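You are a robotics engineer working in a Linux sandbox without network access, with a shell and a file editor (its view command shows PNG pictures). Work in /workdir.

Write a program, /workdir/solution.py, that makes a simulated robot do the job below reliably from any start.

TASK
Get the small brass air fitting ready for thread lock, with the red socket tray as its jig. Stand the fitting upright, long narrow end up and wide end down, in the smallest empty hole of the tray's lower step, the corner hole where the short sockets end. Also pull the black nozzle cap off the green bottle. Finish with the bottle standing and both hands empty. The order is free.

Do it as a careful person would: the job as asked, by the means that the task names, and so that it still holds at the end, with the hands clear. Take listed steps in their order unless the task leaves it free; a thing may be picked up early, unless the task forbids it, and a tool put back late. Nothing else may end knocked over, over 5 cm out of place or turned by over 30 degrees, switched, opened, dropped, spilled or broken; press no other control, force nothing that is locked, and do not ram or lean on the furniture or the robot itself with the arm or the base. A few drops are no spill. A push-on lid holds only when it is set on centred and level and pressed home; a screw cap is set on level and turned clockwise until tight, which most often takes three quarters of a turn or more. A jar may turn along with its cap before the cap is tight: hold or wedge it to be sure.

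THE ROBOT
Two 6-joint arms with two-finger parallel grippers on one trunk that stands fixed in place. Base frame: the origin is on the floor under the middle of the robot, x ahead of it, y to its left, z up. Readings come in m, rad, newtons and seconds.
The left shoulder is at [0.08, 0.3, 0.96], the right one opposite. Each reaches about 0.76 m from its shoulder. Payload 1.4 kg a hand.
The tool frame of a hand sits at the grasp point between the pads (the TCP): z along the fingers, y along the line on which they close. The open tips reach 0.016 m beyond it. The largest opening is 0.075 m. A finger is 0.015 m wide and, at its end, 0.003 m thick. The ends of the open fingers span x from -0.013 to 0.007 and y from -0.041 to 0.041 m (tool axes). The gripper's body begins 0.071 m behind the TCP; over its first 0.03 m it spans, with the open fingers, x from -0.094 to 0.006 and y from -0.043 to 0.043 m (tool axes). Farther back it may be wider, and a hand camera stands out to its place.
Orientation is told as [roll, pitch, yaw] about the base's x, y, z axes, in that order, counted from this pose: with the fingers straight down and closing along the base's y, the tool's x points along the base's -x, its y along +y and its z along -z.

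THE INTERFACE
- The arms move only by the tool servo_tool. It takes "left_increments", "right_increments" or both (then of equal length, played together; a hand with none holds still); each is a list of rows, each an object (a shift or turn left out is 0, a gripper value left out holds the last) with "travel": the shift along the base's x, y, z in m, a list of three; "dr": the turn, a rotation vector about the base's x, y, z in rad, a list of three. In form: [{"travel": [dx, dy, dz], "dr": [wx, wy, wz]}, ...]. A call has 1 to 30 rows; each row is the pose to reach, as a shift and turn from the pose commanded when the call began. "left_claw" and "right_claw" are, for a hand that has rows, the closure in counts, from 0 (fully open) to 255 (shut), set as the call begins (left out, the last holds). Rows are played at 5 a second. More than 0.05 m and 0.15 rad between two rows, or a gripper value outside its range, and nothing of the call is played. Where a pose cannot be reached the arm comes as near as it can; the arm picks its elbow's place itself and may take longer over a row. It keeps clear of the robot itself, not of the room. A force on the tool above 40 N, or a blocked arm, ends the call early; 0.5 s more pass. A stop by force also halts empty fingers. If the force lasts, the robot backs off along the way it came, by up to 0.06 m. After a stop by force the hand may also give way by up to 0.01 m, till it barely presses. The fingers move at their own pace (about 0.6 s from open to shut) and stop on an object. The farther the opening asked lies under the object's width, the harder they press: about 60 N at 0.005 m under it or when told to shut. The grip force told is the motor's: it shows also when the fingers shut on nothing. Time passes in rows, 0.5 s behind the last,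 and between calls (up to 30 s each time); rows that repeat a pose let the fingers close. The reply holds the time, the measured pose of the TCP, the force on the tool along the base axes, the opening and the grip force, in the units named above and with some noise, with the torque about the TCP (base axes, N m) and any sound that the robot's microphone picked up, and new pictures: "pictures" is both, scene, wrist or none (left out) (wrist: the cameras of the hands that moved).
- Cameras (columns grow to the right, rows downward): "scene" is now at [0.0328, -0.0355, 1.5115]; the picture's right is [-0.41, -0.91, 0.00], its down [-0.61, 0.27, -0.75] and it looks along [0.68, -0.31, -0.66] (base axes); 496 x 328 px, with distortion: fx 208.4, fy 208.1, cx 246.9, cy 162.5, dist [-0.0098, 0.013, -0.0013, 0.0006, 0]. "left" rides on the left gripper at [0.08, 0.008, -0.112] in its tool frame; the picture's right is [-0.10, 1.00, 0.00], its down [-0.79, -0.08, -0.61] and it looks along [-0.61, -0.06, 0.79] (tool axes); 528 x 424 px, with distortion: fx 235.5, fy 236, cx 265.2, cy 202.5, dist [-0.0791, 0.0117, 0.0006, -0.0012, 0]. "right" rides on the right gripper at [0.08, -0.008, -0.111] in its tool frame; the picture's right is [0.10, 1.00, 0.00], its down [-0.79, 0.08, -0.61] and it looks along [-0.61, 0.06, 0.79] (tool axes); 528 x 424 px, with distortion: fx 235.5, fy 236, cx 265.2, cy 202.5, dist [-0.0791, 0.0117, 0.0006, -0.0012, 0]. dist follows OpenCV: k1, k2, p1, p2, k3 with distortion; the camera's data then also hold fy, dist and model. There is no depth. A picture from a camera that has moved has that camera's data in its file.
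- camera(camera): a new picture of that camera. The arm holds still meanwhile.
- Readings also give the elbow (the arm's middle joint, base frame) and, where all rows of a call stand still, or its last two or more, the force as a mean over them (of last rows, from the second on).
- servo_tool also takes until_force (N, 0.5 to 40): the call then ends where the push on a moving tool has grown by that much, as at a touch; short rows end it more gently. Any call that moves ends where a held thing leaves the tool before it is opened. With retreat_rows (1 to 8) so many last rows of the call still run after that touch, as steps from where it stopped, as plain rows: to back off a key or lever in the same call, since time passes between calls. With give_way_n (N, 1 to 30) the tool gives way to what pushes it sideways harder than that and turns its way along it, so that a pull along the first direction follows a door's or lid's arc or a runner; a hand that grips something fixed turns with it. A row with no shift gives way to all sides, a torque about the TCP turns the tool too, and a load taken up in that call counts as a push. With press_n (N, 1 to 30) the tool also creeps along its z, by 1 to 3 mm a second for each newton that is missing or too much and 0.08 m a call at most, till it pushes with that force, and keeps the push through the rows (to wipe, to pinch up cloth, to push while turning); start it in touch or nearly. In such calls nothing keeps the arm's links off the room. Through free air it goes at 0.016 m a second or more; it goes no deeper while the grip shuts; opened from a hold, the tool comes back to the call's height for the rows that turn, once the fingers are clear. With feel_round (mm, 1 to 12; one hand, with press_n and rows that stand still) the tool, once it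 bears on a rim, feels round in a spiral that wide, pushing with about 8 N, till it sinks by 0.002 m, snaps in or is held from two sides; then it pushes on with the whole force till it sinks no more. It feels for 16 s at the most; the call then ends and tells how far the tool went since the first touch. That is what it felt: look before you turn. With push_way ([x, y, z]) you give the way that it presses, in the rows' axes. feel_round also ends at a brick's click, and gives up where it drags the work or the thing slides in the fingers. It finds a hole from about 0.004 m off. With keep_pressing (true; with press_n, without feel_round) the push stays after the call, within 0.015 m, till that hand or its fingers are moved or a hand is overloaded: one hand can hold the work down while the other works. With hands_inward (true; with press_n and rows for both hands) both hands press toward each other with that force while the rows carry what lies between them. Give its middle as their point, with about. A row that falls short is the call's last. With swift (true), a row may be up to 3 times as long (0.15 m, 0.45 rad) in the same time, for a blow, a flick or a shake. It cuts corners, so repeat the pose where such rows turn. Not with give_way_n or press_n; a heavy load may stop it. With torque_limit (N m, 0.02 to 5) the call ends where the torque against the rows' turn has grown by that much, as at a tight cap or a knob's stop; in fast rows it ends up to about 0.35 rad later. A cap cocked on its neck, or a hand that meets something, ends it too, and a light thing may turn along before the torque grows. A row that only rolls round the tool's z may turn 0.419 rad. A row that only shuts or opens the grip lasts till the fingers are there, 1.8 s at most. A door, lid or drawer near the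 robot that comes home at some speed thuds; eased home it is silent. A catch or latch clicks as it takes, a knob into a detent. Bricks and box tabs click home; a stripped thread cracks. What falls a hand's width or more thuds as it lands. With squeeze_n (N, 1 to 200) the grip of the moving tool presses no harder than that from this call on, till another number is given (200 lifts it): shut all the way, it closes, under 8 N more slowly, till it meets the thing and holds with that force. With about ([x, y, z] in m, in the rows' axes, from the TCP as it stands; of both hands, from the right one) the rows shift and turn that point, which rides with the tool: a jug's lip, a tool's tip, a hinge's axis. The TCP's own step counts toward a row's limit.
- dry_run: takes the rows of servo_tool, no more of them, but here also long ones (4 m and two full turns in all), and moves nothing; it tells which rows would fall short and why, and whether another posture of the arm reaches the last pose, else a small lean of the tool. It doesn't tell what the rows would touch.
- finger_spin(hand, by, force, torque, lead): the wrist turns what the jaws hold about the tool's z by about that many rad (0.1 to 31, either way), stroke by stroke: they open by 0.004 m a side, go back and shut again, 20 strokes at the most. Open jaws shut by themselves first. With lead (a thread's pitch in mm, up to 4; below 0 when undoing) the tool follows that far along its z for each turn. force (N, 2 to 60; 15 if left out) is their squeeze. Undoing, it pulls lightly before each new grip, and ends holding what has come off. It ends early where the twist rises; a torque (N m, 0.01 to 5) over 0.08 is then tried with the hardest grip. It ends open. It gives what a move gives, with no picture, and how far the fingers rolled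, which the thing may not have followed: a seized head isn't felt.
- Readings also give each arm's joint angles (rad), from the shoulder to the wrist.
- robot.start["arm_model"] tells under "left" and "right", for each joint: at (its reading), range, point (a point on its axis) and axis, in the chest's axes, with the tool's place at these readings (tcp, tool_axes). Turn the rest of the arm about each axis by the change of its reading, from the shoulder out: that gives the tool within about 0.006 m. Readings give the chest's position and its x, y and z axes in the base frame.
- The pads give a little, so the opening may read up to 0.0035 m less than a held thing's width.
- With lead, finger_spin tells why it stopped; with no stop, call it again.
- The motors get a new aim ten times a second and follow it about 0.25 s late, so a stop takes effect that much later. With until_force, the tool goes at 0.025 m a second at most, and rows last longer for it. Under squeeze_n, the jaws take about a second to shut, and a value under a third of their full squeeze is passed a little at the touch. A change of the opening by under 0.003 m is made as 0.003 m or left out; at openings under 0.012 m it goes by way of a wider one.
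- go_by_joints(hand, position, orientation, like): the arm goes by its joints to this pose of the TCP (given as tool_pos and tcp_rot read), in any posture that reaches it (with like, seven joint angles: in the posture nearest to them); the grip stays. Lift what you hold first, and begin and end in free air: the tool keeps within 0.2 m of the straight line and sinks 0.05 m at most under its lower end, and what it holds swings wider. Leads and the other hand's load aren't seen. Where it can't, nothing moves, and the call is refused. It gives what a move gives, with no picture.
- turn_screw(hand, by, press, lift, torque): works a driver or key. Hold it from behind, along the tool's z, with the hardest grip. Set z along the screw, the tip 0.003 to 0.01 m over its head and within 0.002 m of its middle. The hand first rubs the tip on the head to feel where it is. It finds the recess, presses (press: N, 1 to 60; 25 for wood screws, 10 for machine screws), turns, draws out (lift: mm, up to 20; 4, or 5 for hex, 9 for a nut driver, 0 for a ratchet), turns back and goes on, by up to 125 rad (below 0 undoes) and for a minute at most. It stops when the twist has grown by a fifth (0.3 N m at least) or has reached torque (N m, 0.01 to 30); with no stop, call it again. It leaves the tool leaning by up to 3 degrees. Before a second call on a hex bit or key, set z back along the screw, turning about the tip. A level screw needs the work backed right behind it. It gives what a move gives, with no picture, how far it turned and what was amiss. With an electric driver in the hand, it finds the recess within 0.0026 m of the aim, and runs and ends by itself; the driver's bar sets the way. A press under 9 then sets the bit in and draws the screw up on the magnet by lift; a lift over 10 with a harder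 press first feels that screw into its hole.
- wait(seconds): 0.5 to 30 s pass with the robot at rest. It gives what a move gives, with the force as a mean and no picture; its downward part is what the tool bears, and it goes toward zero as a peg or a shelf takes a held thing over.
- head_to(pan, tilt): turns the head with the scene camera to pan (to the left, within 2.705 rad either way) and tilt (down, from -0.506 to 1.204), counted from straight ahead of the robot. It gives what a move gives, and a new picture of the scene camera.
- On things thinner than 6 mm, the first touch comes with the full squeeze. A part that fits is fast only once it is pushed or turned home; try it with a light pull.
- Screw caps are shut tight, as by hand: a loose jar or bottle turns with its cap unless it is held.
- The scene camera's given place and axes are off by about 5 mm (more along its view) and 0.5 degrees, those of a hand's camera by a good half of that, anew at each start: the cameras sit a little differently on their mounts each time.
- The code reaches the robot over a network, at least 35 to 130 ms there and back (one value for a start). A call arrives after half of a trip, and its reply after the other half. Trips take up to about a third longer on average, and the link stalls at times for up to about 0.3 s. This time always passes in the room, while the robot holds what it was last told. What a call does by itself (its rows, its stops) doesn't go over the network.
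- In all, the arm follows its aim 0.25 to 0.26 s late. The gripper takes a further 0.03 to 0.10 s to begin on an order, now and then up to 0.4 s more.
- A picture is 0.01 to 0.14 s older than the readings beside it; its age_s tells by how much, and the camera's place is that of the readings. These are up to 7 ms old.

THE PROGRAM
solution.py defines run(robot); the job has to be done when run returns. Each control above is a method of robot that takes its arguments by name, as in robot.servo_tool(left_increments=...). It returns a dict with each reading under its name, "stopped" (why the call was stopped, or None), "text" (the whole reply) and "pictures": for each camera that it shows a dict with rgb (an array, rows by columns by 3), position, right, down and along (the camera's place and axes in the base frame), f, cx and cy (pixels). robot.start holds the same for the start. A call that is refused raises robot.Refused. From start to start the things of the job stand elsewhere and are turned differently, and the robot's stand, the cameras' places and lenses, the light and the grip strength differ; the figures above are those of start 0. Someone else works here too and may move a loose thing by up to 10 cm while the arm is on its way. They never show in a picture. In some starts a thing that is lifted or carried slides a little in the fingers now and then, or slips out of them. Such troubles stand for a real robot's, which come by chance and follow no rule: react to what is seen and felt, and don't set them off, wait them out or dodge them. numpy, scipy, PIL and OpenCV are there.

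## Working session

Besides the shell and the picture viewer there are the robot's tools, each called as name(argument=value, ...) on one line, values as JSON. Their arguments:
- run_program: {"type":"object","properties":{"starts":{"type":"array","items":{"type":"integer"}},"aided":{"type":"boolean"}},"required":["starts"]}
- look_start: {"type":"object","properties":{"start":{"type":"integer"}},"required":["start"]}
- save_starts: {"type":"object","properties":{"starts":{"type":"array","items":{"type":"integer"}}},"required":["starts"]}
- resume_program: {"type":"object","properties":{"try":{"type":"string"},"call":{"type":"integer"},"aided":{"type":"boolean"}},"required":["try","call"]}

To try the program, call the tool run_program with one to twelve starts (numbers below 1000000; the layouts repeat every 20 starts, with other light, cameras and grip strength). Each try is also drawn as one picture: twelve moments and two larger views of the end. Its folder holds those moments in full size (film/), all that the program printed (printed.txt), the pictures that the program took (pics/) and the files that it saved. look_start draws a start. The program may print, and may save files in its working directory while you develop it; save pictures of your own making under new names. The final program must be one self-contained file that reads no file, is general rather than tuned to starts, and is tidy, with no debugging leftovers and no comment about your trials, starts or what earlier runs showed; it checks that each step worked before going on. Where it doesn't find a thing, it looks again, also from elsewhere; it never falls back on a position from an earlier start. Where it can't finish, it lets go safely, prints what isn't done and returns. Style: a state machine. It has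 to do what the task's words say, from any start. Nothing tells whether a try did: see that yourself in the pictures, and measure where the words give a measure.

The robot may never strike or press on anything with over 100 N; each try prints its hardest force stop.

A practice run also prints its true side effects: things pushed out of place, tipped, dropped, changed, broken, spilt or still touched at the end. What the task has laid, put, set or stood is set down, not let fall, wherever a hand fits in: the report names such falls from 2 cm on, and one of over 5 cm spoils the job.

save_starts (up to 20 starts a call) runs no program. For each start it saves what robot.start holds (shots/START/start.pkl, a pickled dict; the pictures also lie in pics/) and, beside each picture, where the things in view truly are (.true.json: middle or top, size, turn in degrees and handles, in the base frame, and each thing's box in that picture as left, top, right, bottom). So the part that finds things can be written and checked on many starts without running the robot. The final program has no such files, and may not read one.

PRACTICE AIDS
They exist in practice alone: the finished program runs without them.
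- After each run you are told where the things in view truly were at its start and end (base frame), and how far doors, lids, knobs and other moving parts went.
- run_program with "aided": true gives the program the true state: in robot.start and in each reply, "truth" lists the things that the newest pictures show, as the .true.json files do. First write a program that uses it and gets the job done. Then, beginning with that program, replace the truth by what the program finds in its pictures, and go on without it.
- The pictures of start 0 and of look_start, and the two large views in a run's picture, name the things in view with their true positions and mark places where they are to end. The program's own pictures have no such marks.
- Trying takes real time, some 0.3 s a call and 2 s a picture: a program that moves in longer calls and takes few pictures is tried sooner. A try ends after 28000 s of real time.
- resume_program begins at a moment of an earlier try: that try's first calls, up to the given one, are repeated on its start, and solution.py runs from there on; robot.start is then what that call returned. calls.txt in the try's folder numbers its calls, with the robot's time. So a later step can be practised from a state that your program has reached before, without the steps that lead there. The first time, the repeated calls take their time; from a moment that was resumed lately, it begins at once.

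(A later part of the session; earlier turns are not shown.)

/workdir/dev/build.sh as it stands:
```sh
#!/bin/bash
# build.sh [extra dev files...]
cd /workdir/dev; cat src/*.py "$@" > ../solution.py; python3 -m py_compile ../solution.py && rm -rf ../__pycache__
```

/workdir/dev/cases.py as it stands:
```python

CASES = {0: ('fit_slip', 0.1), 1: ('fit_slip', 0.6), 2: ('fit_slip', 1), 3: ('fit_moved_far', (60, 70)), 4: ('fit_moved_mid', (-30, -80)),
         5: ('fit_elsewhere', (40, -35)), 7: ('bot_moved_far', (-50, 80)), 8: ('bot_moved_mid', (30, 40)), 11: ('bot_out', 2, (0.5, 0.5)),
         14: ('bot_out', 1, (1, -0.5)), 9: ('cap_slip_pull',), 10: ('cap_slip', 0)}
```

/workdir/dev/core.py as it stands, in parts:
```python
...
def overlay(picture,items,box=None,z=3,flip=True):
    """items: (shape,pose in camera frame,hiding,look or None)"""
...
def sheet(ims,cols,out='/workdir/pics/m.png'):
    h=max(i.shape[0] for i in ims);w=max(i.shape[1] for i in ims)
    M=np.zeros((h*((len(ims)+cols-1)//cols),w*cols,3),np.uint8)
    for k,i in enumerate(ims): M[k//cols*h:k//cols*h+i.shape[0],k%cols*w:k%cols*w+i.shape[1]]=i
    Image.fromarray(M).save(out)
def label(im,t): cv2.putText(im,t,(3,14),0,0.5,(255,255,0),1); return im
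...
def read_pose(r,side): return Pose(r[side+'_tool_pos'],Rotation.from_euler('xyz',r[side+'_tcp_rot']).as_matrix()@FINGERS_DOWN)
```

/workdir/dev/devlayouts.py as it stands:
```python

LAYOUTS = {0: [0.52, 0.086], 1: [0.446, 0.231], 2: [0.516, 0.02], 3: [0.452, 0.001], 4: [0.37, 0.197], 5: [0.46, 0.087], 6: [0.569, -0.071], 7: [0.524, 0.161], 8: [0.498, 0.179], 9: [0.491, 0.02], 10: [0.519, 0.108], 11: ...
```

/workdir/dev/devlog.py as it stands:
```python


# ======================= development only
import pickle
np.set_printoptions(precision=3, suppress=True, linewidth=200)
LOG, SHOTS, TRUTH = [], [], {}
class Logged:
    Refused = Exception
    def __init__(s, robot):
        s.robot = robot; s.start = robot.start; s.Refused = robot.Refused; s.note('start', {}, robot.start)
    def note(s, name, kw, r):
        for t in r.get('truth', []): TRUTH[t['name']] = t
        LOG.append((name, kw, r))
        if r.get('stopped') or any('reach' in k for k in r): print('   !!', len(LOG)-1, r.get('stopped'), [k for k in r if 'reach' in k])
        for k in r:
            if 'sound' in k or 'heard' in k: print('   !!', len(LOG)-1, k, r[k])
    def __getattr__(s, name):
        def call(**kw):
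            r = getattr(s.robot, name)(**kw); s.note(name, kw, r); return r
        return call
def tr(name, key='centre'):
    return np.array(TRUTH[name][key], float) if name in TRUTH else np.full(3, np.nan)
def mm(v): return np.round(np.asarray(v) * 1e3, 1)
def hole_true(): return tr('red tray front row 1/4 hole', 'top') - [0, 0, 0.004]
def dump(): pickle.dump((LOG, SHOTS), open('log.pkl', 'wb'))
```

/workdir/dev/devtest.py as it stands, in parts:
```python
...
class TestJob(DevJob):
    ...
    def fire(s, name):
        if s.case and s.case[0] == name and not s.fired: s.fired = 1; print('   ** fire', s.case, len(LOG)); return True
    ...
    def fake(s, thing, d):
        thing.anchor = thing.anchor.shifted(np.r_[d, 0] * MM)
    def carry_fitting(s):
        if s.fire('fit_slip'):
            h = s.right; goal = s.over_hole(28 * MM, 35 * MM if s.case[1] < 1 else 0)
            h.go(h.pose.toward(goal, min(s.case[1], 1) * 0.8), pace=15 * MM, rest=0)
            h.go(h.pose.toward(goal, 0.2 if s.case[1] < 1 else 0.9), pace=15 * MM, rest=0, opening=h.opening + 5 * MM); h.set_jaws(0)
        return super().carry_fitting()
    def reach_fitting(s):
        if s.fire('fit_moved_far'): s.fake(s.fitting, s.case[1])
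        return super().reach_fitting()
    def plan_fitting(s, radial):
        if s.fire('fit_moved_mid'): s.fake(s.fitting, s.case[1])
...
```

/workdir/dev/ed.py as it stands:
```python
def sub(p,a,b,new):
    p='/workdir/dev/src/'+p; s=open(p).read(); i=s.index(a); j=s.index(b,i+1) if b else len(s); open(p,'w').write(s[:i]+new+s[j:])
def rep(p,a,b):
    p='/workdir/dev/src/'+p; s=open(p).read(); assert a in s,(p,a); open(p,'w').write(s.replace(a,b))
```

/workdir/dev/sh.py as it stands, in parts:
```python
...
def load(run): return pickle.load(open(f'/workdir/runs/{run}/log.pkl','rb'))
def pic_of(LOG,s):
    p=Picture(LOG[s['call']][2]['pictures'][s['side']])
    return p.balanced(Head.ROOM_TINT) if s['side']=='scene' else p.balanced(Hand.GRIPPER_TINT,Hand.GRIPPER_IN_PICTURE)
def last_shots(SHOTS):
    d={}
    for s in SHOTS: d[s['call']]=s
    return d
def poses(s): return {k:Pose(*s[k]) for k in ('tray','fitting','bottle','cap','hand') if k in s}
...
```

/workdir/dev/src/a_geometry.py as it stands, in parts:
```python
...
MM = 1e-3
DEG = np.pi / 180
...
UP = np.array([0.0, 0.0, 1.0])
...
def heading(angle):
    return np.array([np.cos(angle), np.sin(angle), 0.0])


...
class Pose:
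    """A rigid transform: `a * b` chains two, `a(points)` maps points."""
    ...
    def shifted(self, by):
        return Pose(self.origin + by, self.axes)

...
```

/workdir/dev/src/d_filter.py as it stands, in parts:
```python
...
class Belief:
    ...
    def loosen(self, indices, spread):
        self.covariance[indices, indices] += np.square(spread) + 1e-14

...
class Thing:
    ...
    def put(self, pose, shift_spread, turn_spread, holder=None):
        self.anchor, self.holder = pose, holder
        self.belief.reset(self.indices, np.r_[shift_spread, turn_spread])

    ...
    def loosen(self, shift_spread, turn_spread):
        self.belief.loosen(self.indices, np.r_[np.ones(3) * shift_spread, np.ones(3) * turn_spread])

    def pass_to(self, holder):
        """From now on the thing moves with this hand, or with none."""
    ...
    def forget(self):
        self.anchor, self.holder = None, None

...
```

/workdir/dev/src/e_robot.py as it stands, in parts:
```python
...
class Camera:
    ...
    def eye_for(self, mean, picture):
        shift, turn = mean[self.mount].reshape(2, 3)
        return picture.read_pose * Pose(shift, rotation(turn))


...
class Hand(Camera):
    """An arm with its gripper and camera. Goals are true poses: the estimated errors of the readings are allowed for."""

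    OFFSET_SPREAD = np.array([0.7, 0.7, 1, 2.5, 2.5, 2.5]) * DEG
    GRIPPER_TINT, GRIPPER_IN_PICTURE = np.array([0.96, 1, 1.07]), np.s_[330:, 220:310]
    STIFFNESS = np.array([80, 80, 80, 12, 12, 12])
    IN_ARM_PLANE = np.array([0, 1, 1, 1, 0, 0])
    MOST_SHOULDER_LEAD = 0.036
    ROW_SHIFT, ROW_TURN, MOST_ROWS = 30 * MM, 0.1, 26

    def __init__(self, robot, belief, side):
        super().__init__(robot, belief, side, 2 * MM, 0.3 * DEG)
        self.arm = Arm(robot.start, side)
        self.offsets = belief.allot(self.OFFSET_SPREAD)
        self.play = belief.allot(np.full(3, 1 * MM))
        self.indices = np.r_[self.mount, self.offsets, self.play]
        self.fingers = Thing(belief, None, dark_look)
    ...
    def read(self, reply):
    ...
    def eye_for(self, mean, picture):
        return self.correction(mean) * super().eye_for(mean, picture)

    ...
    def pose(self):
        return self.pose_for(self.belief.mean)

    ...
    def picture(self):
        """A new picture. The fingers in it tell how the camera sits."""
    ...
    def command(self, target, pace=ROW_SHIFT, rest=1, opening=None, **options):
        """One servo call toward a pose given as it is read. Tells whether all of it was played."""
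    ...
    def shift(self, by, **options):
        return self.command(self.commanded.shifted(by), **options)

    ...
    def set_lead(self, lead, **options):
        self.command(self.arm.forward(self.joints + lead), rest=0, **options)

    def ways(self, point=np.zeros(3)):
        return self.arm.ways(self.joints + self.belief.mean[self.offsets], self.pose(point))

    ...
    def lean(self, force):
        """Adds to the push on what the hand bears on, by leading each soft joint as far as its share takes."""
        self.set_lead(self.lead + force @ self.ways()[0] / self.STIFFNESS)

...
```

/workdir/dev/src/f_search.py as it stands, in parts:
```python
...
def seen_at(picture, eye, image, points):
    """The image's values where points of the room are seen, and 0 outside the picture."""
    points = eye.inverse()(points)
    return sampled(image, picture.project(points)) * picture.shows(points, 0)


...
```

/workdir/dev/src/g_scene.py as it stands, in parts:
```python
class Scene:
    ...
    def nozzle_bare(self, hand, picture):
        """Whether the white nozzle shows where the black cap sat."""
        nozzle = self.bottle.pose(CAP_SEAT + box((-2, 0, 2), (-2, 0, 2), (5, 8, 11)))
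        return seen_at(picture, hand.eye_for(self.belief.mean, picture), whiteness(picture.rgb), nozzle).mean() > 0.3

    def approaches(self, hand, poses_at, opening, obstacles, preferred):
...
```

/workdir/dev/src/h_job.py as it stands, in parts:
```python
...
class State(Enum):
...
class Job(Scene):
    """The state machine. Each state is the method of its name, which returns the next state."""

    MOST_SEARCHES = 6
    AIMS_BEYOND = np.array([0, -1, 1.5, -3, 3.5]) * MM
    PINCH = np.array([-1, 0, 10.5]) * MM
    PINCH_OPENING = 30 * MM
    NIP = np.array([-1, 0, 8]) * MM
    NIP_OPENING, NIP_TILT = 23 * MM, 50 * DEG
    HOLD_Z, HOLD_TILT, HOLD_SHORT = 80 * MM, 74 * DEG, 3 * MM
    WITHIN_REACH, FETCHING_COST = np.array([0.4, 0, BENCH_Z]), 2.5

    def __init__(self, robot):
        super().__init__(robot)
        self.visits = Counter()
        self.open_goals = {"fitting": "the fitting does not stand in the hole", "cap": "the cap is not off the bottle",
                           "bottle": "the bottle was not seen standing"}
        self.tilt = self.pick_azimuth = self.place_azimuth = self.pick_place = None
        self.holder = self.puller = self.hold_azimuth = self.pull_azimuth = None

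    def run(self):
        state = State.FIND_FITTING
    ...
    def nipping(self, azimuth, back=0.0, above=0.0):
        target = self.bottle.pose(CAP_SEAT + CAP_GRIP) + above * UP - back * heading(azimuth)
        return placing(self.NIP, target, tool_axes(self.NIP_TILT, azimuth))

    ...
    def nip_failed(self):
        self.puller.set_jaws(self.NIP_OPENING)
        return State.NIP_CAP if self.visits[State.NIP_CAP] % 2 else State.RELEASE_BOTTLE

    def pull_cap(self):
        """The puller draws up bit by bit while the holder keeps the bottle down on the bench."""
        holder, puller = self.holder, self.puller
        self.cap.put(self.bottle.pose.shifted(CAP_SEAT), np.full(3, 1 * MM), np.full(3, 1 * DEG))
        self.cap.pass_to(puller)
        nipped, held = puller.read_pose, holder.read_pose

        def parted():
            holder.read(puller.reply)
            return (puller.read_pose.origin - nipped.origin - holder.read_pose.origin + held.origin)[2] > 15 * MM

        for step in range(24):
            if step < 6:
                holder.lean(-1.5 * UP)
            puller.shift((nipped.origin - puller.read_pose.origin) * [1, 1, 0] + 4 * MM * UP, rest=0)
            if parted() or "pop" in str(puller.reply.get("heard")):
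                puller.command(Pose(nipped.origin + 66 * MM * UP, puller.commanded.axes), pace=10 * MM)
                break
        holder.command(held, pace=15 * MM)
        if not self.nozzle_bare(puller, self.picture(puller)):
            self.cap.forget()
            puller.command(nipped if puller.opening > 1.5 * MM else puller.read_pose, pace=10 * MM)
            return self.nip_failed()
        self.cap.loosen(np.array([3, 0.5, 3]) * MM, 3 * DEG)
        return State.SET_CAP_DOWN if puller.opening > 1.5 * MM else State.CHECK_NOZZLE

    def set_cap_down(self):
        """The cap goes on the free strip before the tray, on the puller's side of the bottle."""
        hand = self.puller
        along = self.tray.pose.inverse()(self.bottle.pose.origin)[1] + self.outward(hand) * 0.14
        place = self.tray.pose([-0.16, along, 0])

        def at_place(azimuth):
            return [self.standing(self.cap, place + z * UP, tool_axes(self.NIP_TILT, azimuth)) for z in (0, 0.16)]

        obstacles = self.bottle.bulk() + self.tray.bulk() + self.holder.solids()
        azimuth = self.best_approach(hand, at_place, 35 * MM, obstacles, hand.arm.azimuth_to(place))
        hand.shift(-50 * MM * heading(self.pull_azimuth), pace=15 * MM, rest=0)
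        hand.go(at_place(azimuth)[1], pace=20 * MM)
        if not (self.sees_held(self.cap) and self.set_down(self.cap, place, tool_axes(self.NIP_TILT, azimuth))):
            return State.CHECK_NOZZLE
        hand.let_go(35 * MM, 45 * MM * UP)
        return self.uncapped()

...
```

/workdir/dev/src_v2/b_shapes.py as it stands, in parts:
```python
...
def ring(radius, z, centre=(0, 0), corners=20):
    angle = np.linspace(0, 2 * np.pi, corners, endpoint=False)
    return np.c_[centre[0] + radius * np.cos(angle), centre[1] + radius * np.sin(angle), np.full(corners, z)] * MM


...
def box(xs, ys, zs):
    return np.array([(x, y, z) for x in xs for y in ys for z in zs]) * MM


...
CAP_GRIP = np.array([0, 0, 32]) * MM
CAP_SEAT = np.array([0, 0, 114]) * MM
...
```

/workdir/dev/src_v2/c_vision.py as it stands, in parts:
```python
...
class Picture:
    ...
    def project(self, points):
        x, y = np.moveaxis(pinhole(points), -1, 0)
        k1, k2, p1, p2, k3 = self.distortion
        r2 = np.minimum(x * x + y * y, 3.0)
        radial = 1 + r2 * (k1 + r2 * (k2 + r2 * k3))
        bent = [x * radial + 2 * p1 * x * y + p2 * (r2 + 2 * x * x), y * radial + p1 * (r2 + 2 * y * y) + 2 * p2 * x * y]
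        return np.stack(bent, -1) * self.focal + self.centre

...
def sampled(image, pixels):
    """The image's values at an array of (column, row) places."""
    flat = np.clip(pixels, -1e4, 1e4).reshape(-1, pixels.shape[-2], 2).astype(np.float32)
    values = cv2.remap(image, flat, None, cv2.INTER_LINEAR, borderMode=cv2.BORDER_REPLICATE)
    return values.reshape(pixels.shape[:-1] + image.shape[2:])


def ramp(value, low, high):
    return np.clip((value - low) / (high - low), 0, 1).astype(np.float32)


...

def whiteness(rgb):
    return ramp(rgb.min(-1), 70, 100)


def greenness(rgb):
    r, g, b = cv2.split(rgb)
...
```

```bash
cd /workdir/dev; cat > noz.py <<'EOF'
from sh import *
import re,glob
ims=[];rows=[]
for d in sorted(glob.glob('/workdir/runs/01[45]_*')):
    run=d.split('/')[-1]
    calls=[int(l.split()[0]) for l in open(d+'/trace.txt') if ' nozzle ' in l and l.split()[0].isdigit()]
    LOG,SHOTS=load(run); L=last_shots(SHOTS)
    for c in calls:
        s=L[c]; pic=pic_of(LOG,s); P=poses(s); w=whiteness(pic.rgb)
        prof=[sampled(w,pic.project(P['bottle'](CAP_SEAT+box((-1,0,1),(-1,0,1),(z,))))).mean() for z in range(3,45,3)]
        print(run,c,' '.join(f'{p:.1f}' for p in prof))
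        cc=pic.project(P['bottle']([0,0,0.135]))
        ims.append(label(overlay(pic,[],(cc[0]-45,cc[1]-55,cc[0]+45,cc[1]+55),2),run[-8:]+' '+str(c)))
sheet(ims,9)
EOF
python3 noz.py
```

```text
014_start14 115 1.0 1.0 1.0 1.0 1.0 1.0 0.9 0.8 0.8 0.7 0.8 0.1 0.0 0.0
014_start15 107 1.0 1.0 1.0 1.0 1.0 0.9 0.8 0.7 0.8 0.7 0.7 0.5 0.0 0.0
014_start16 93 1.0 1.0 1.0 0.8 0.5 0.4 0.4 0.4 0.3 0.3 0.2 0.0 0.0 0.0
014_start17 98 1.0 1.0 1.0 1.0 1.0 1.0 1.0 1.0 0.9 0.9 0.9 0.5 0.0 0.0
014_start18 117 1.0 1.0 1.0 1.0 0.6 0.3 0.3 0.3 0.2 0.2 0.1 0.0 0.0 0.0
014_start19 103 1.0 1.0 1.0 1.0 1.0 1.0 1.0 1.0 1.0 0.9 0.9 1.0 0.0 0.0
014_start2012 110 1.0 1.0 1.0 1.0 1.0 1.0 1.0 0.9 0.2 0.0 0.0 0.1 0.0 0.0
014_start2133 104 1.0 1.0 1.0 1.0 1.0 0.8 0.6 0.4 0.1 0.1 0.2 0.1 0.0 0.0
014_start2244 106 1.0 1.0 1.0 1.0 0.8 0.7 0.6 0.6 0.5 0.5 0.4 0.2 0.0 0.0
014_start2367 146 1.0 1.0 1.0 1.0 0.9 0.9 0.8 0.8 0.8 0.7 0.7 0.0 0.0 0.0
014_start2471 110 1.0 1.0 1.0 1.0 1.0 0.7 0.6 0.5 0.3 0.2 0.2 0.2 0.0 0.0
014_start2586 97 1.0 1.0 1.0 1.0 1.0 1.0 1.0 0.9 0.9 0.7 0.7 0.2 1.0 1.0
015_start0 129 1.0 1.0 1.0 1.0 0.9 0.8 0.7 0.7 0.6 0.5 0.5 0.4 0.0 0.0
015_start1 152 1.0 1.0 1.0 1.0 0.9 0.8 0.8 0.8 0.8 0.8 0.7 0.1 0.0 0.0
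015_start10 103 1.0 1.0 1.0 1.0 1.0 0.9 0.9 0.8 0.7 0.6 0.6 0.5 0.0 0.0
015_start10 111 1.0 0.6 0.1 0.0 0.0 1.0 0.3 0.0 0.0 0.0 1.0 0.0 0.0 0.0
015_start11 233 1.0 1.0 1.0 1.0 1.0 1.0 0.8 0.8 0.7 0.7 0.6 0.7 0.7 0.0
015_start14 214 1.0 1.0 1.0 1.0 1.0 1.0 1.0 1.0 1.0 0.9 0.9 0.7 0.0 0.0
015_start2 146 1.0 1.0 1.0 1.0 1.0 0.8 0.8 0.7 0.7 0.6 0.5 0.5 0.0 0.0
015_start3 113 1.0 1.0 1.0 1.0 1.0 1.0 1.0 1.0 1.0 1.0 1.0 0.5 0.0 0.0
015_start4 108 1.0 1.0 1.0 1.0 1.0 0.9 0.9 0.9 0.8 0.7 0.7 0.3 0.0 0.0
015_start5 193 1.0 1.0 1.0 1.0 1.0 1.0 1.0 1.0 1.0 0.9 0.9 0.8 0.0 0.0
015_start7 213 1.0 1.0 1.0 1.0 0.7 0.7 0.6 0.5 0.5 0.4 0.4 0.0 0.0 0.0
015_start8 111 1.0 1.0 1.0 1.0 0.9 0.8 0.8 0.7 0.7 0.6 0.5 0.5 0.0 0.0
015_start9 205 1.0 0.9 0.1 0.0 0.2 1.0 0.1 0.0 0.0 0.0 0.6 0.5 0.0 0.0
015_start9 207 1.0 1.0 0.9 0.3 0.0 0.0 0.9 0.0 0.0 0.0 0.2 0.8 0.0 0.0
```

View /workdir/pics/m.png

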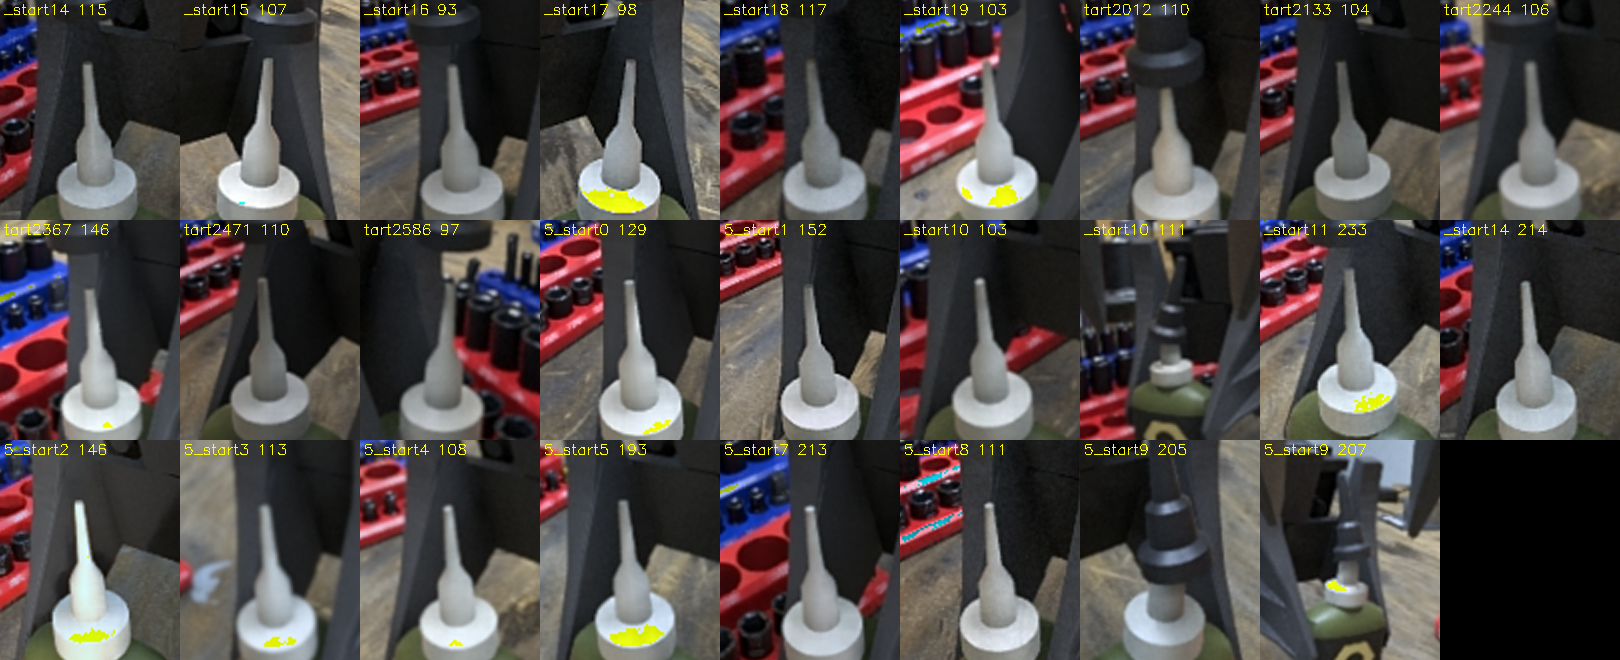

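```bash
cd /workdir/dev; cat > noz2.py <<'EOF'
from sh import *
import re,glob
H=np.arange(3,22,3)
def prof(LOG,s):
    pic=pic_of(LOG,s); P=poses(s); w=whiteness(pic.rgb)
    v=sampled(w,pic.project(P['bottle'](CAP_SEAT+box((-1.5,0,1.5),(-1.5,0,1.5),H)).reshape(-1,len(H),3))).max(0)
    return int(np.cumprod(v>0.5).sum())
for d in sorted(glob.glob('/workdir/runs/01[45]_*')):
    run=d.split('/')[-1]; lines=open(d+'/trace.txt').read().splitlines()
    calls=[int(l.split()[0]) for l in lines if ' nozzle ' in l and l.split()[0].isdigit()]
    LOG,SHOTS=load(run); L=last_shots(SHOTS)
    pull=[int(l.split()[2]) for l in lines if l.startswith('PULL_CAP')][0]
    seated=[prof(LOG,s) for c,s in L.items() if s['name']=='bottle' and s['good'] and s['side']!='scene' and c<pull]
    print(run,[prof(LOG,L[c]) for c in calls],seated)
EOF
python3 noz2.py
```

```text
014_start14 [7] [1, 1, 2, 1, 1, 0, 0, 0, 1, 0, 0]
014_start15 [7] [2, 2, 2, 1, 1, 2, 0, 0, 2, 2, 0]
014_start16 [7] [2, 2, 2, 0, 1, 2, 2, 0, 1, 0, 0]
014_start17 [7] [2, 2, 2, 1, 1, 0, 0, 0, 2, 2, 0]
014_start18 [7] [1, 2, 2, 0, 1, 0, 0, 0, 1, 1, 0]
014_start19 [7] [2, 2, 2, 1, 1, 2, 2, 0, 1, 1, 0]
014_start2012 [7] [2, 2, 1, 0, 1, 0, 0, 0, 1, 0, 0]
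014_start2133 [7] [2, 1, 2, 0, 0, 0, 2, 0, 1, 0, 0]
014_start2244 [7] [2, 1, 1, 0, 1, 2, 2, 1, 1, 1, 0]
014_start2367 [7] [1, 2, 1, 0, 1, 0, 0, 0, 1, 1, 0]
014_start2471 [7] [0, 1, 1, 0, 1, 0, 0, 0, 1, 0, 0]
014_start2586 [7] [2, 1, 2, 0, 1, 2, 0, 0, 1, 0]
015_start0 [7] [1, 1, 2, 0, 1, 0, 0, 0, 2, 1, 0]
015_start1 [7] [2, 1, 2, 1, 1, 2, 2, 0, 2, 2, 0]
015_start10 [7, 2] [2, 2, 0, 1, 1, 0, 0, 0, 0, 0, 0]
015_start11 [7] [2, 1, 0, 1, 2, 2, 2, 1, 1, 2, 2, 0, 0, 2, 2, 1, 1, 2, 2, 0, 0, 2, 1, 1, 0, 1, 2, 2, 2, 1, 1, 0]
015_start14 [7] [1, 1, 1, 1, 0, 0, 0, 0, 1, 1, 1, 1, 0, 0, 0, 0, 1, 1, 1, 1, 1, 0, 0, 0, 0, 0, 0]
015_start2 [7] [2, 1, 1, 0, 1, 0, 0, 0, 0, 0, 0]
015_start3 [7] [2, 2, 2, 0, 1, 0, 0, 0, 1, 0, 0]
015_start4 [7] [2, 2, 2, 0, 1, 2, 2, 0, 1, 1, 0]
015_start5 [7] [2, 2, 2, 0, 1, 2, 2, 0, 1, 1, 0]
015_start7 [7] [1, 1, 1, 0, 1, 2, 2, 0, 0, 1]
015_start8 [7] [2, 2, 2, 2, 2, 2, 0, 1, 0, 0, 0, 2, 2, 0]
015_start9 [3, 3] [1, 1, 2, 0, 1, 0, 0, 0, 1, 2, 0]
```

```bash
cd /workdir/dev; cat > noz2.py <<'EOF'
from sh import *
import re,glob
H=np.arange(3,22,3)
def prof(LOG,s):
    pic=pic_of(LOG,s); P=poses(s); w=pic.rgb.min(-1)
    v=sampled(w,pic.project(P['bottle'](CAP_SEAT+box((-2,0,2),(-2,0,2),H)).reshape(-1,len(H),3))).max(0)
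    return int(v.min())
for d in sorted(glob.glob('/workdir/runs/01[2345]_*')):
    run=d.split('/')[-1]; lines=open(d+'/trace.txt').read().splitlines()
    calls=[int(l.split()[0]) for l in lines if ' nozzle ' in l and l.split()[0].isdigit()]
    if not calls: continue
    LOG,SHOTS=load(run); L=last_shots(SHOTS)
    pull=[int(l.split()[2]) for l in lines if l.startswith('PULL_CAP')][0]
    seated=[prof(LOG,s) for c,s in L.items() if s['name']=='bottle' and s['good'] and s['side']!='scene' and c<pull]
    print(run,[prof(LOG,L[c]) for c in calls if c in L],max(seated))
EOF
python3 noz2.py | column -c 200
```

```text
bash: column: command not found
Traceback (most recent call last):
  File "/workdir/dev/noz2.py", line 9, in <module>
    run=d.split('/')[-1]; lines=open(d+'/trace.txt').read().splitlines()
                                ~~~~^^^^^^^^^^^^^^^^
FileNotFoundError: [Errno 2] No such file or directory: '/workdir/runs/012_start13/trace.txt'
```

```bash
cd /workdir/dev; sed -i 's/01\[2345\]_\*/01[345]_*/' noz2.py; python3 noz2.py | paste - - - 
```

```text
013_start1074 [145] 57	013_start112 [128] 40	013_start1195 [199] 68
013_start1216 [155] 76	013_start233 [170] 83	013_start344 [144] 43
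013_start467 [165] 55	013_start586 [146] 54	013_start602 [160] 48
013_start725 [145] 69	013_start849 [158] 70	013_start951 [125] 54
014_start14 [147] 62	014_start15 [169] 52	014_start16 [125] 48
014_start17 [145] 37	014_start18 [117] 38	014_start19 [163] 53
014_start2012 [128] 51	014_start2133 [94] 35	014_start2244 [113] 38
014_start2367 [191] 64	014_start2471 [96] 37	014_start2586 [137] 42
015_start0 [177] 58	015_start1 [150] 52	015_start10 [147, 46] 44
015_start11 [155] 61	015_start14 [161] 67	015_start2 [219] 55
015_start3 [169] 54	015_start4 [161] 52	015_start5 [162] 57
015_start7 [145] 47	015_start8 [167] 64	015_start9 [38, 50] 42
```

```bash
cd /workdir/dev; python3 - <<'EOF'
import re
s=open('noz2.py').read()
s=s.replace("    return int(v.min())","    c=np.quantile(sampled(w,pic.project(P['bottle'](ring(12,109)))),0.8)\n    return round(float(v.min()/c),2)")
open('noz2.py','w').write(s)
EOF
python3 noz2.py | paste - - - 
```

```text
013_start1074 [0.81] 0.41	013_start112 [0.86] 0.53	013_start1195 [0.8] 0.38
013_start1216 [0.97] 0.47	013_start233 [0.98] 0.49	013_start344 [0.8] 0.34
013_start467 [0.76] 0.48	013_start586 [0.83] 0.61	013_start602 [0.93] 0.36
013_start725 [1.0] 0.51	013_start849 [0.81] 0.38	013_start951 [0.65] 0.42
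014_start14 [0.97] 0.45	014_start15 [0.78] 0.34	014_start16 [0.74] 0.42
014_start17 [0.71] 0.31	014_start18 [0.78] 0.49	014_start19 [0.79] 0.58
014_start2012 [0.7] 0.5	014_start2133 [0.64] 0.32	014_start2244 [0.68] 0.29
014_start2367 [0.9] 0.49	014_start2471 [0.67] 0.37	014_start2586 [0.86] 0.43
015_start0 [0.85] 0.46	015_start1 [0.75] 0.64	015_start10 [0.81, 0.29] 0.32
015_start11 [0.9] 0.66	015_start14 [0.91] 0.47	015_start2 [1.01] 0.28
015_start3 [0.78] 0.54	015_start4 [0.73] 0.31	015_start5 [0.84] 0.37
015_start7 [0.77] 0.49	015_start8 [0.83] 0.41	015_start9 [0.27, 0.3] 0.29
```

```bash
cd /workdir/dev; cat > noz3.py <<'EOF'
from sh import *
import re,glob
data=[]
for d in sorted(glob.glob('/workdir/runs/01[345]_*')):
    run=d.split('/')[-1]; lines=open(d+'/trace.txt').read().splitlines()
    calls=[int(l.split()[0]) for l in lines if ' nozzle ' in l and l.split()[0].isdigit()]
    if not calls: continue
    LOG,SHOTS=load(run); L=last_shots(SHOTS)
    pull=[int(l.split()[2]) for l in lines if l.startswith('PULL_CAP')][0]
    for c,s in L.items():
        if c in calls: kind='perch' if (run,c) in (('015_start10',111),('015_start9',205),('015_start9',207)) else 'bare'
        elif s['name']=='bottle' and s['good'] and s['side']!='scene' and c<pull: kind='seat'
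        else: continue
        data.append((kind,run,c,pic_of(LOG,s),poses(s)['bottle']))
def ev(f,name):
    r={k:np.sort([f(p,b) for kk,_,_,p,b in data if kk==k]) for k in('bare','seat','perch')}
    print(name,'bare',r['bare'][:4].round(2),'seat',r['seat'][-4:].round(2),'perch',r['perch'].round(2))
for top in (13,16,19):
  for lat in (1,2):
    for red in (np.median,np.max):
        H=np.arange(3,top,1.5)
        def f(p,b):
            w=p.rgb.min(-1); v=red(sampled(w,p.project(b(CAP_SEAT+box((-lat,0,lat),(-lat,0,lat),H)).reshape(-1,len(H),3))),axis=0)
            return v.min()/np.quantile(sampled(w,p.project(b(ring(12,109)))),0.8)
        ev(f,f'{top} {lat} {red.__name__}')
for q in (0.1,0.2,0.3,0.4):
  for top in (16,19):
    H=np.arange(4,top,1.5)
    def f(p,b):
        w=p.rgb.min(-1); v=sampled(w,p.project(b(CAP_SEAT+box((-1,0,1),(-1,0,1),H))))
        return np.quantile(v,q)/np.quantile(sampled(w,p.project(b(ring(12,109)))),0.8)
    ev(f,f'quant {q} {top}')
EOF
python3 noz3.py
```

```text
13 1 median bare [0.64 0.68 0.69 0.7 ] seat [0.48 0.48 0.5  0.53] perch [0.22 0.24 0.47]
13 1 max bare [0.72 0.73 0.73 0.73] seat [0.53 0.53 0.57 0.62] perch [0.25 0.25 0.49]
13 2 median bare [0.64 0.68 0.69 0.7 ] seat [0.47 0.5  0.52 0.53] perch [0.22 0.24 0.46]
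13 2 max bare [0.73 0.74 0.75 0.75] seat [0.61 0.61 0.62 0.64] perch [0.27 0.29 0.51]
16 1 median bare [0.41 0.47 0.6  0.61] seat [0.48 0.48 0.5  0.53] perch [0.19 0.24 0.28]
16 1 max bare [0.71 0.72 0.73 0.73] seat [0.53 0.53 0.57 0.62] perch [0.2  0.25 0.3 ]
16 2 median bare [0.41 0.47 0.6  0.61] seat [0.47 0.5  0.52 0.53] perch [0.19 0.24 0.28]
16 2 max bare [0.73 0.74 0.74 0.75] seat [0.61 0.61 0.62 0.64] perch [0.21 0.27 0.3 ]
19 1 median bare [0.26 0.43 0.47 0.55] seat [0.48 0.48 0.5  0.53] perch [0.19 0.24 0.27]
19 1 max bare [0.65 0.67 0.69 0.7 ] seat [0.53 0.53 0.57 0.62] perch [0.2  0.25 0.28]
19 2 median bare [0.26 0.43 0.47 0.55] seat [0.47 0.5  0.52 0.53] perch [0.19 0.24 0.27]
19 2 max bare [0.69 0.7  0.73 0.74] seat [0.61 0.61 0.62 0.64] perch [0.21 0.27 0.28]
quant 0.1 16 bare [0.49 0.52 0.62 0.63] seat [0.47 0.49 0.5  0.54] perch [0.19 0.23 0.3 ]
quant 0.1 19 bare [0.25 0.3  0.42 0.45] seat [0.49 0.49 0.5  0.55] perch [0.2  0.23 0.27]
quant 0.2 16 bare [0.64 0.65 0.66 0.67] seat [0.52 0.52 0.53 0.58] perch [0.21 0.24 0.4 ]
quant 0.2 19 bare [0.44 0.53 0.61 0.62] seat [0.54 0.55 0.55 0.59] perch [0.23 0.24 0.28]
quant 0.3 16 bare [0.66 0.67 0.69 0.7 ] seat [0.55 0.57 0.57 0.6 ] perch [0.25 0.26 0.49]
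quant 0.3 19 bare [0.6  0.63 0.65 0.67] seat [0.57 0.58 0.59 0.63] perch [0.25 0.3  0.34]
quant 0.4 16 bare [0.68 0.69 0.71 0.72] seat [0.57 0.59 0.59 0.64] perch [0.26 0.39 0.54]
quant 0.4 19 bare [0.66 0.67 0.68 0.7 ] seat [0.61 0.61 0.62 0.66] perch [0.36 0.39 0.45]
```

```bash
cd /workdir/dev; cp -r src src_v3; cat ed.py; python3 - <<'EOF'
from ed import *
rep('src/c_vision.py','''def whiteness(rgb):
    return ramp(rgb.min(-1), 70, 100)


''','')
rep('src/g_scene.py','''        """Whether the white nozzle shows where the black cap sat."""
        nozzle = self.bottle.pose(CAP_SEAT + box((-2, 0, 2), (-2, 0, 2), (5, 8, 11)))
        return seen_at(picture, hand.eye_for(self.belief.mean, picture), whiteness(picture.rgb), nozzle).mean() > 0.3
''','''        """Whether the nozzle is at each level about as white as the collar under it, so that no cap covers it."""
        def whiteness(points):
            eye = hand.eye_for(self.belief.mean, picture)
            return seen_at(picture, eye, picture.rgb.min(-1), self.bottle.pose(CAP_SEAT + points))

        levels = np.array([box((-1.5, 0, 1.5), (-1.5, 0, 1.5), [z]) for z in np.arange(3, 17, 1.5)])
        return whiteness(levels).max(1).min() > 0.6 * np.quantile(whiteness(ring(12, -5)), 0.8)
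''')
EOF
grep -n "def lean" -A4 src/e_robot.py
```

```text
def sub(p,a,b,new):
    p='/workdir/dev/src/'+p; s=open(p).read(); i=s.index(a); j=s.index(b,i+1) if b else len(s); open(p,'w').write(s[:i]+new+s[j:])
def rep(p,a,b):
    p='/workdir/dev/src/'+p; s=open(p).read(); assert a in s,(p,a); open(p,'w').write(s.replace(a,b))
195:    def lean(self, force):
196-        """Adds to the push on what the hand bears on, by leading each soft joint as far as its share takes."""
197-        self.set_lead(self.lead + force @ self.ways()[0] / self.STIFFNESS)
198-
199-    def set_jaws(self, opening, rest=4, **options):Traceback (most recent call last):
  File "<stdin>", line 2, in <module>
  File "/workdir/dev/ed.py", line 4, in rep
    p='/workdir/dev/src/'+p; s=open(p).read(); assert a in s,(p,a); open(p,'w').write(s.replace(a,b))
                               ~~~~^^^
FileNotFoundError: [Errno 2] No such file or directory: '/workdir/dev/src/src/c_vision.py'
```

```bash
cd /workdir/dev; python3 - <<'EOF'
from ed import *
rep('c_vision.py','''def whiteness(rgb):
    return ramp(rgb.min(-1), 70, 100)


''','')
rep('g_scene.py','''        """Whether the white nozzle shows where the black cap sat."""
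        nozzle = self.bottle.pose(CAP_SEAT + box((-2, 0, 2), (-2, 0, 2), (5, 8, 11)))
        return seen_at(picture, hand.eye_for(self.belief.mean, picture), whiteness(picture.rgb), nozzle).mean() > 0.3
''','''        """Whether the nozzle is at each level about as white as the collar under it, so that no cap covers it."""
        def whiteness(points):
            eye = hand.eye_for(self.belief.mean, picture)
            return seen_at(picture, eye, picture.rgb.min(-1), self.bottle.pose(CAP_SEAT + points))

        levels = np.array([box((-1.5, 0, 1.5), (-1.5, 0, 1.5), [z]) for z in np.arange(3, 17, 1.5)])
        return whiteness(levels).max(1).min() > 0.6 * np.quantile(whiteness(ring(12, -5)), 0.8)
''')
rep('e_robot.py','''        self.set_lead(self.lead + force @ self.ways()[0] / self.STIFFNESS)
''','''        if np.linalg.norm(self.commanded.origin - self.read_pose.origin) < self.MOST_TOOL_LEAD:
            self.set_lead(self.lead + force @ self.ways()[0] / self.STIFFNESS)
''')
rep('e_robot.py','''    MOST_SHOULDER_LEAD = 0.036
''','''    MOST_SHOULDER_LEAD, MOST_TOOL_LEAD = 0.036, 65 * MM
''')
rep('h_job.py','''        target = self.bottle.pose(CAP_SEAT + CAP_GRIP) + above * UP - back * heading(azimuth)
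''','''        above += self.cap_loose * self.LOOSE_CAP_RISE
        target = self.bottle.pose(CAP_SEAT + CAP_GRIP) + above * UP - back * heading(azimuth)
''')
rep('h_job.py','''    NIP_OPENING, NIP_TILT = 23 * MM, 50 * DEG
''','''    NIP_OPENING, NIP_TILT, LOOSE_CAP_RISE = 23 * MM, 50 * DEG, 10 * MM
''')
rep('h_job.py','''        self.holder = self.puller = self.hold_azimuth = self.pull_azimuth = None
''','''        self.holder = self.puller = self.hold_azimuth = self.pull_azimuth = None
        self.cap_loose = False
''')
sub('h_job.py','    def pull_cap(self):','    def set_cap_down','''    def pull_cap(self):
        """The puller draws up bit by bit while the holder keeps the bottle down on the bench."""
        holder, puller, cap = self.holder, self.puller, self.cap
        rise = self.cap_loose * self.LOOSE_CAP_RISE
        cap.put(self.bottle.pose.shifted(CAP_SEAT + rise * UP), 1 * MM + rise * UP, [(10 if rise else 1) * DEG] * 3)
        cap.pass_to(puller)
        nipped, held = puller.read_pose, holder.read_pose

        def parted():
            holder.read(puller.reply)
            return (puller.read_pose.origin - nipped.origin - holder.read_pose.origin + held.origin)[2] > 15 * MM

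        for step in range(24):
            if step < 6:
                holder.lean(-1.5 * UP)
            puller.shift((nipped.origin - puller.read_pose.origin) * [1, 1, 0] + 4 * MM * UP, rest=0)
            popped = "pop" in str(puller.reply.get("heard"))
            if popped or parted():
                self.cap_loose |= popped
                puller.command(Pose(nipped.origin + (66 * MM - rise) * UP, puller.commanded.axes), pace=10 * MM)
                break
        holder.command(held, pace=15 * MM)
        if not self.nozzle_bare(puller, self.picture(puller)):
            cap.forget()
            puller.command(nipped if puller.opening > 1.5 * MM else puller.read_pose, pace=10 * MM)
            return self.nip_failed()
        cap.loosen(np.array([3, 0.5, 3]) * MM, 3 * DEG)
        return State.SET_CAP_DOWN if puller.opening > 1.5 * MM else State.CHECK_NOZZLE

''')
EOF
sed -i 's/seen_at(picture, hand.eye_for(s.belief.mean, picture), whiteness(picture.rgb).*mean().round(2), //' devjob.py; grep -n nozzle devjob.py
```

```text
11:        T = {'fitting': ('brass air fitting', 0.0135), 'bottle': ('thread lock bottle', 0.075), 'cap': ('nozzle cap', 0.025)}.get(name)
28:    def nozzle_bare(s, hand, picture):
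29:        r = super().nozzle_bare(hand, picture)
30:        print(f'  {len(LOG)-1} nozzle', r, 'w', mm(hand.opening)); return r
```

```bash
cd /workdir/dev; python3 - <<'EOF'
s=open('devtest.py').read()
s=s.replace("""    def carry_fitting(s):
""","""    def carry_fitting(s):
        if s.fire('tray_moved_late'): s.fake(s.tray, s.case[1])
""").replace("""        if s.fire('fit_moved_far'): s.fake(s.fitting, s.case[1])
""","""        if s.fire('fit_moved_far'): s.fake(s.fitting, s.case[1])
        if s.fire('tray_moved_early'): s.fake(s.tray, s.case[1])
""")
open('devtest.py','w').write(s)
open('cases.py','w').write('''
CASES = {0: ('cap_slip_pull',), 1: ('cap_slip', 0), 2: ('cap_slip', 35), 3: ('tray_moved_early', (40, -50)), 4: ('tray_moved_late', (-30, -60)),
         9: ('cap_slip_pull',), 10: ('cap_slip', 0), 11: ('bot_out', 2, (0.5, 0.5))}
''')
EOF
./build.sh devlog.py devjob.py devlayouts.py cases.py devtest.py
```

```text
(no output)
```

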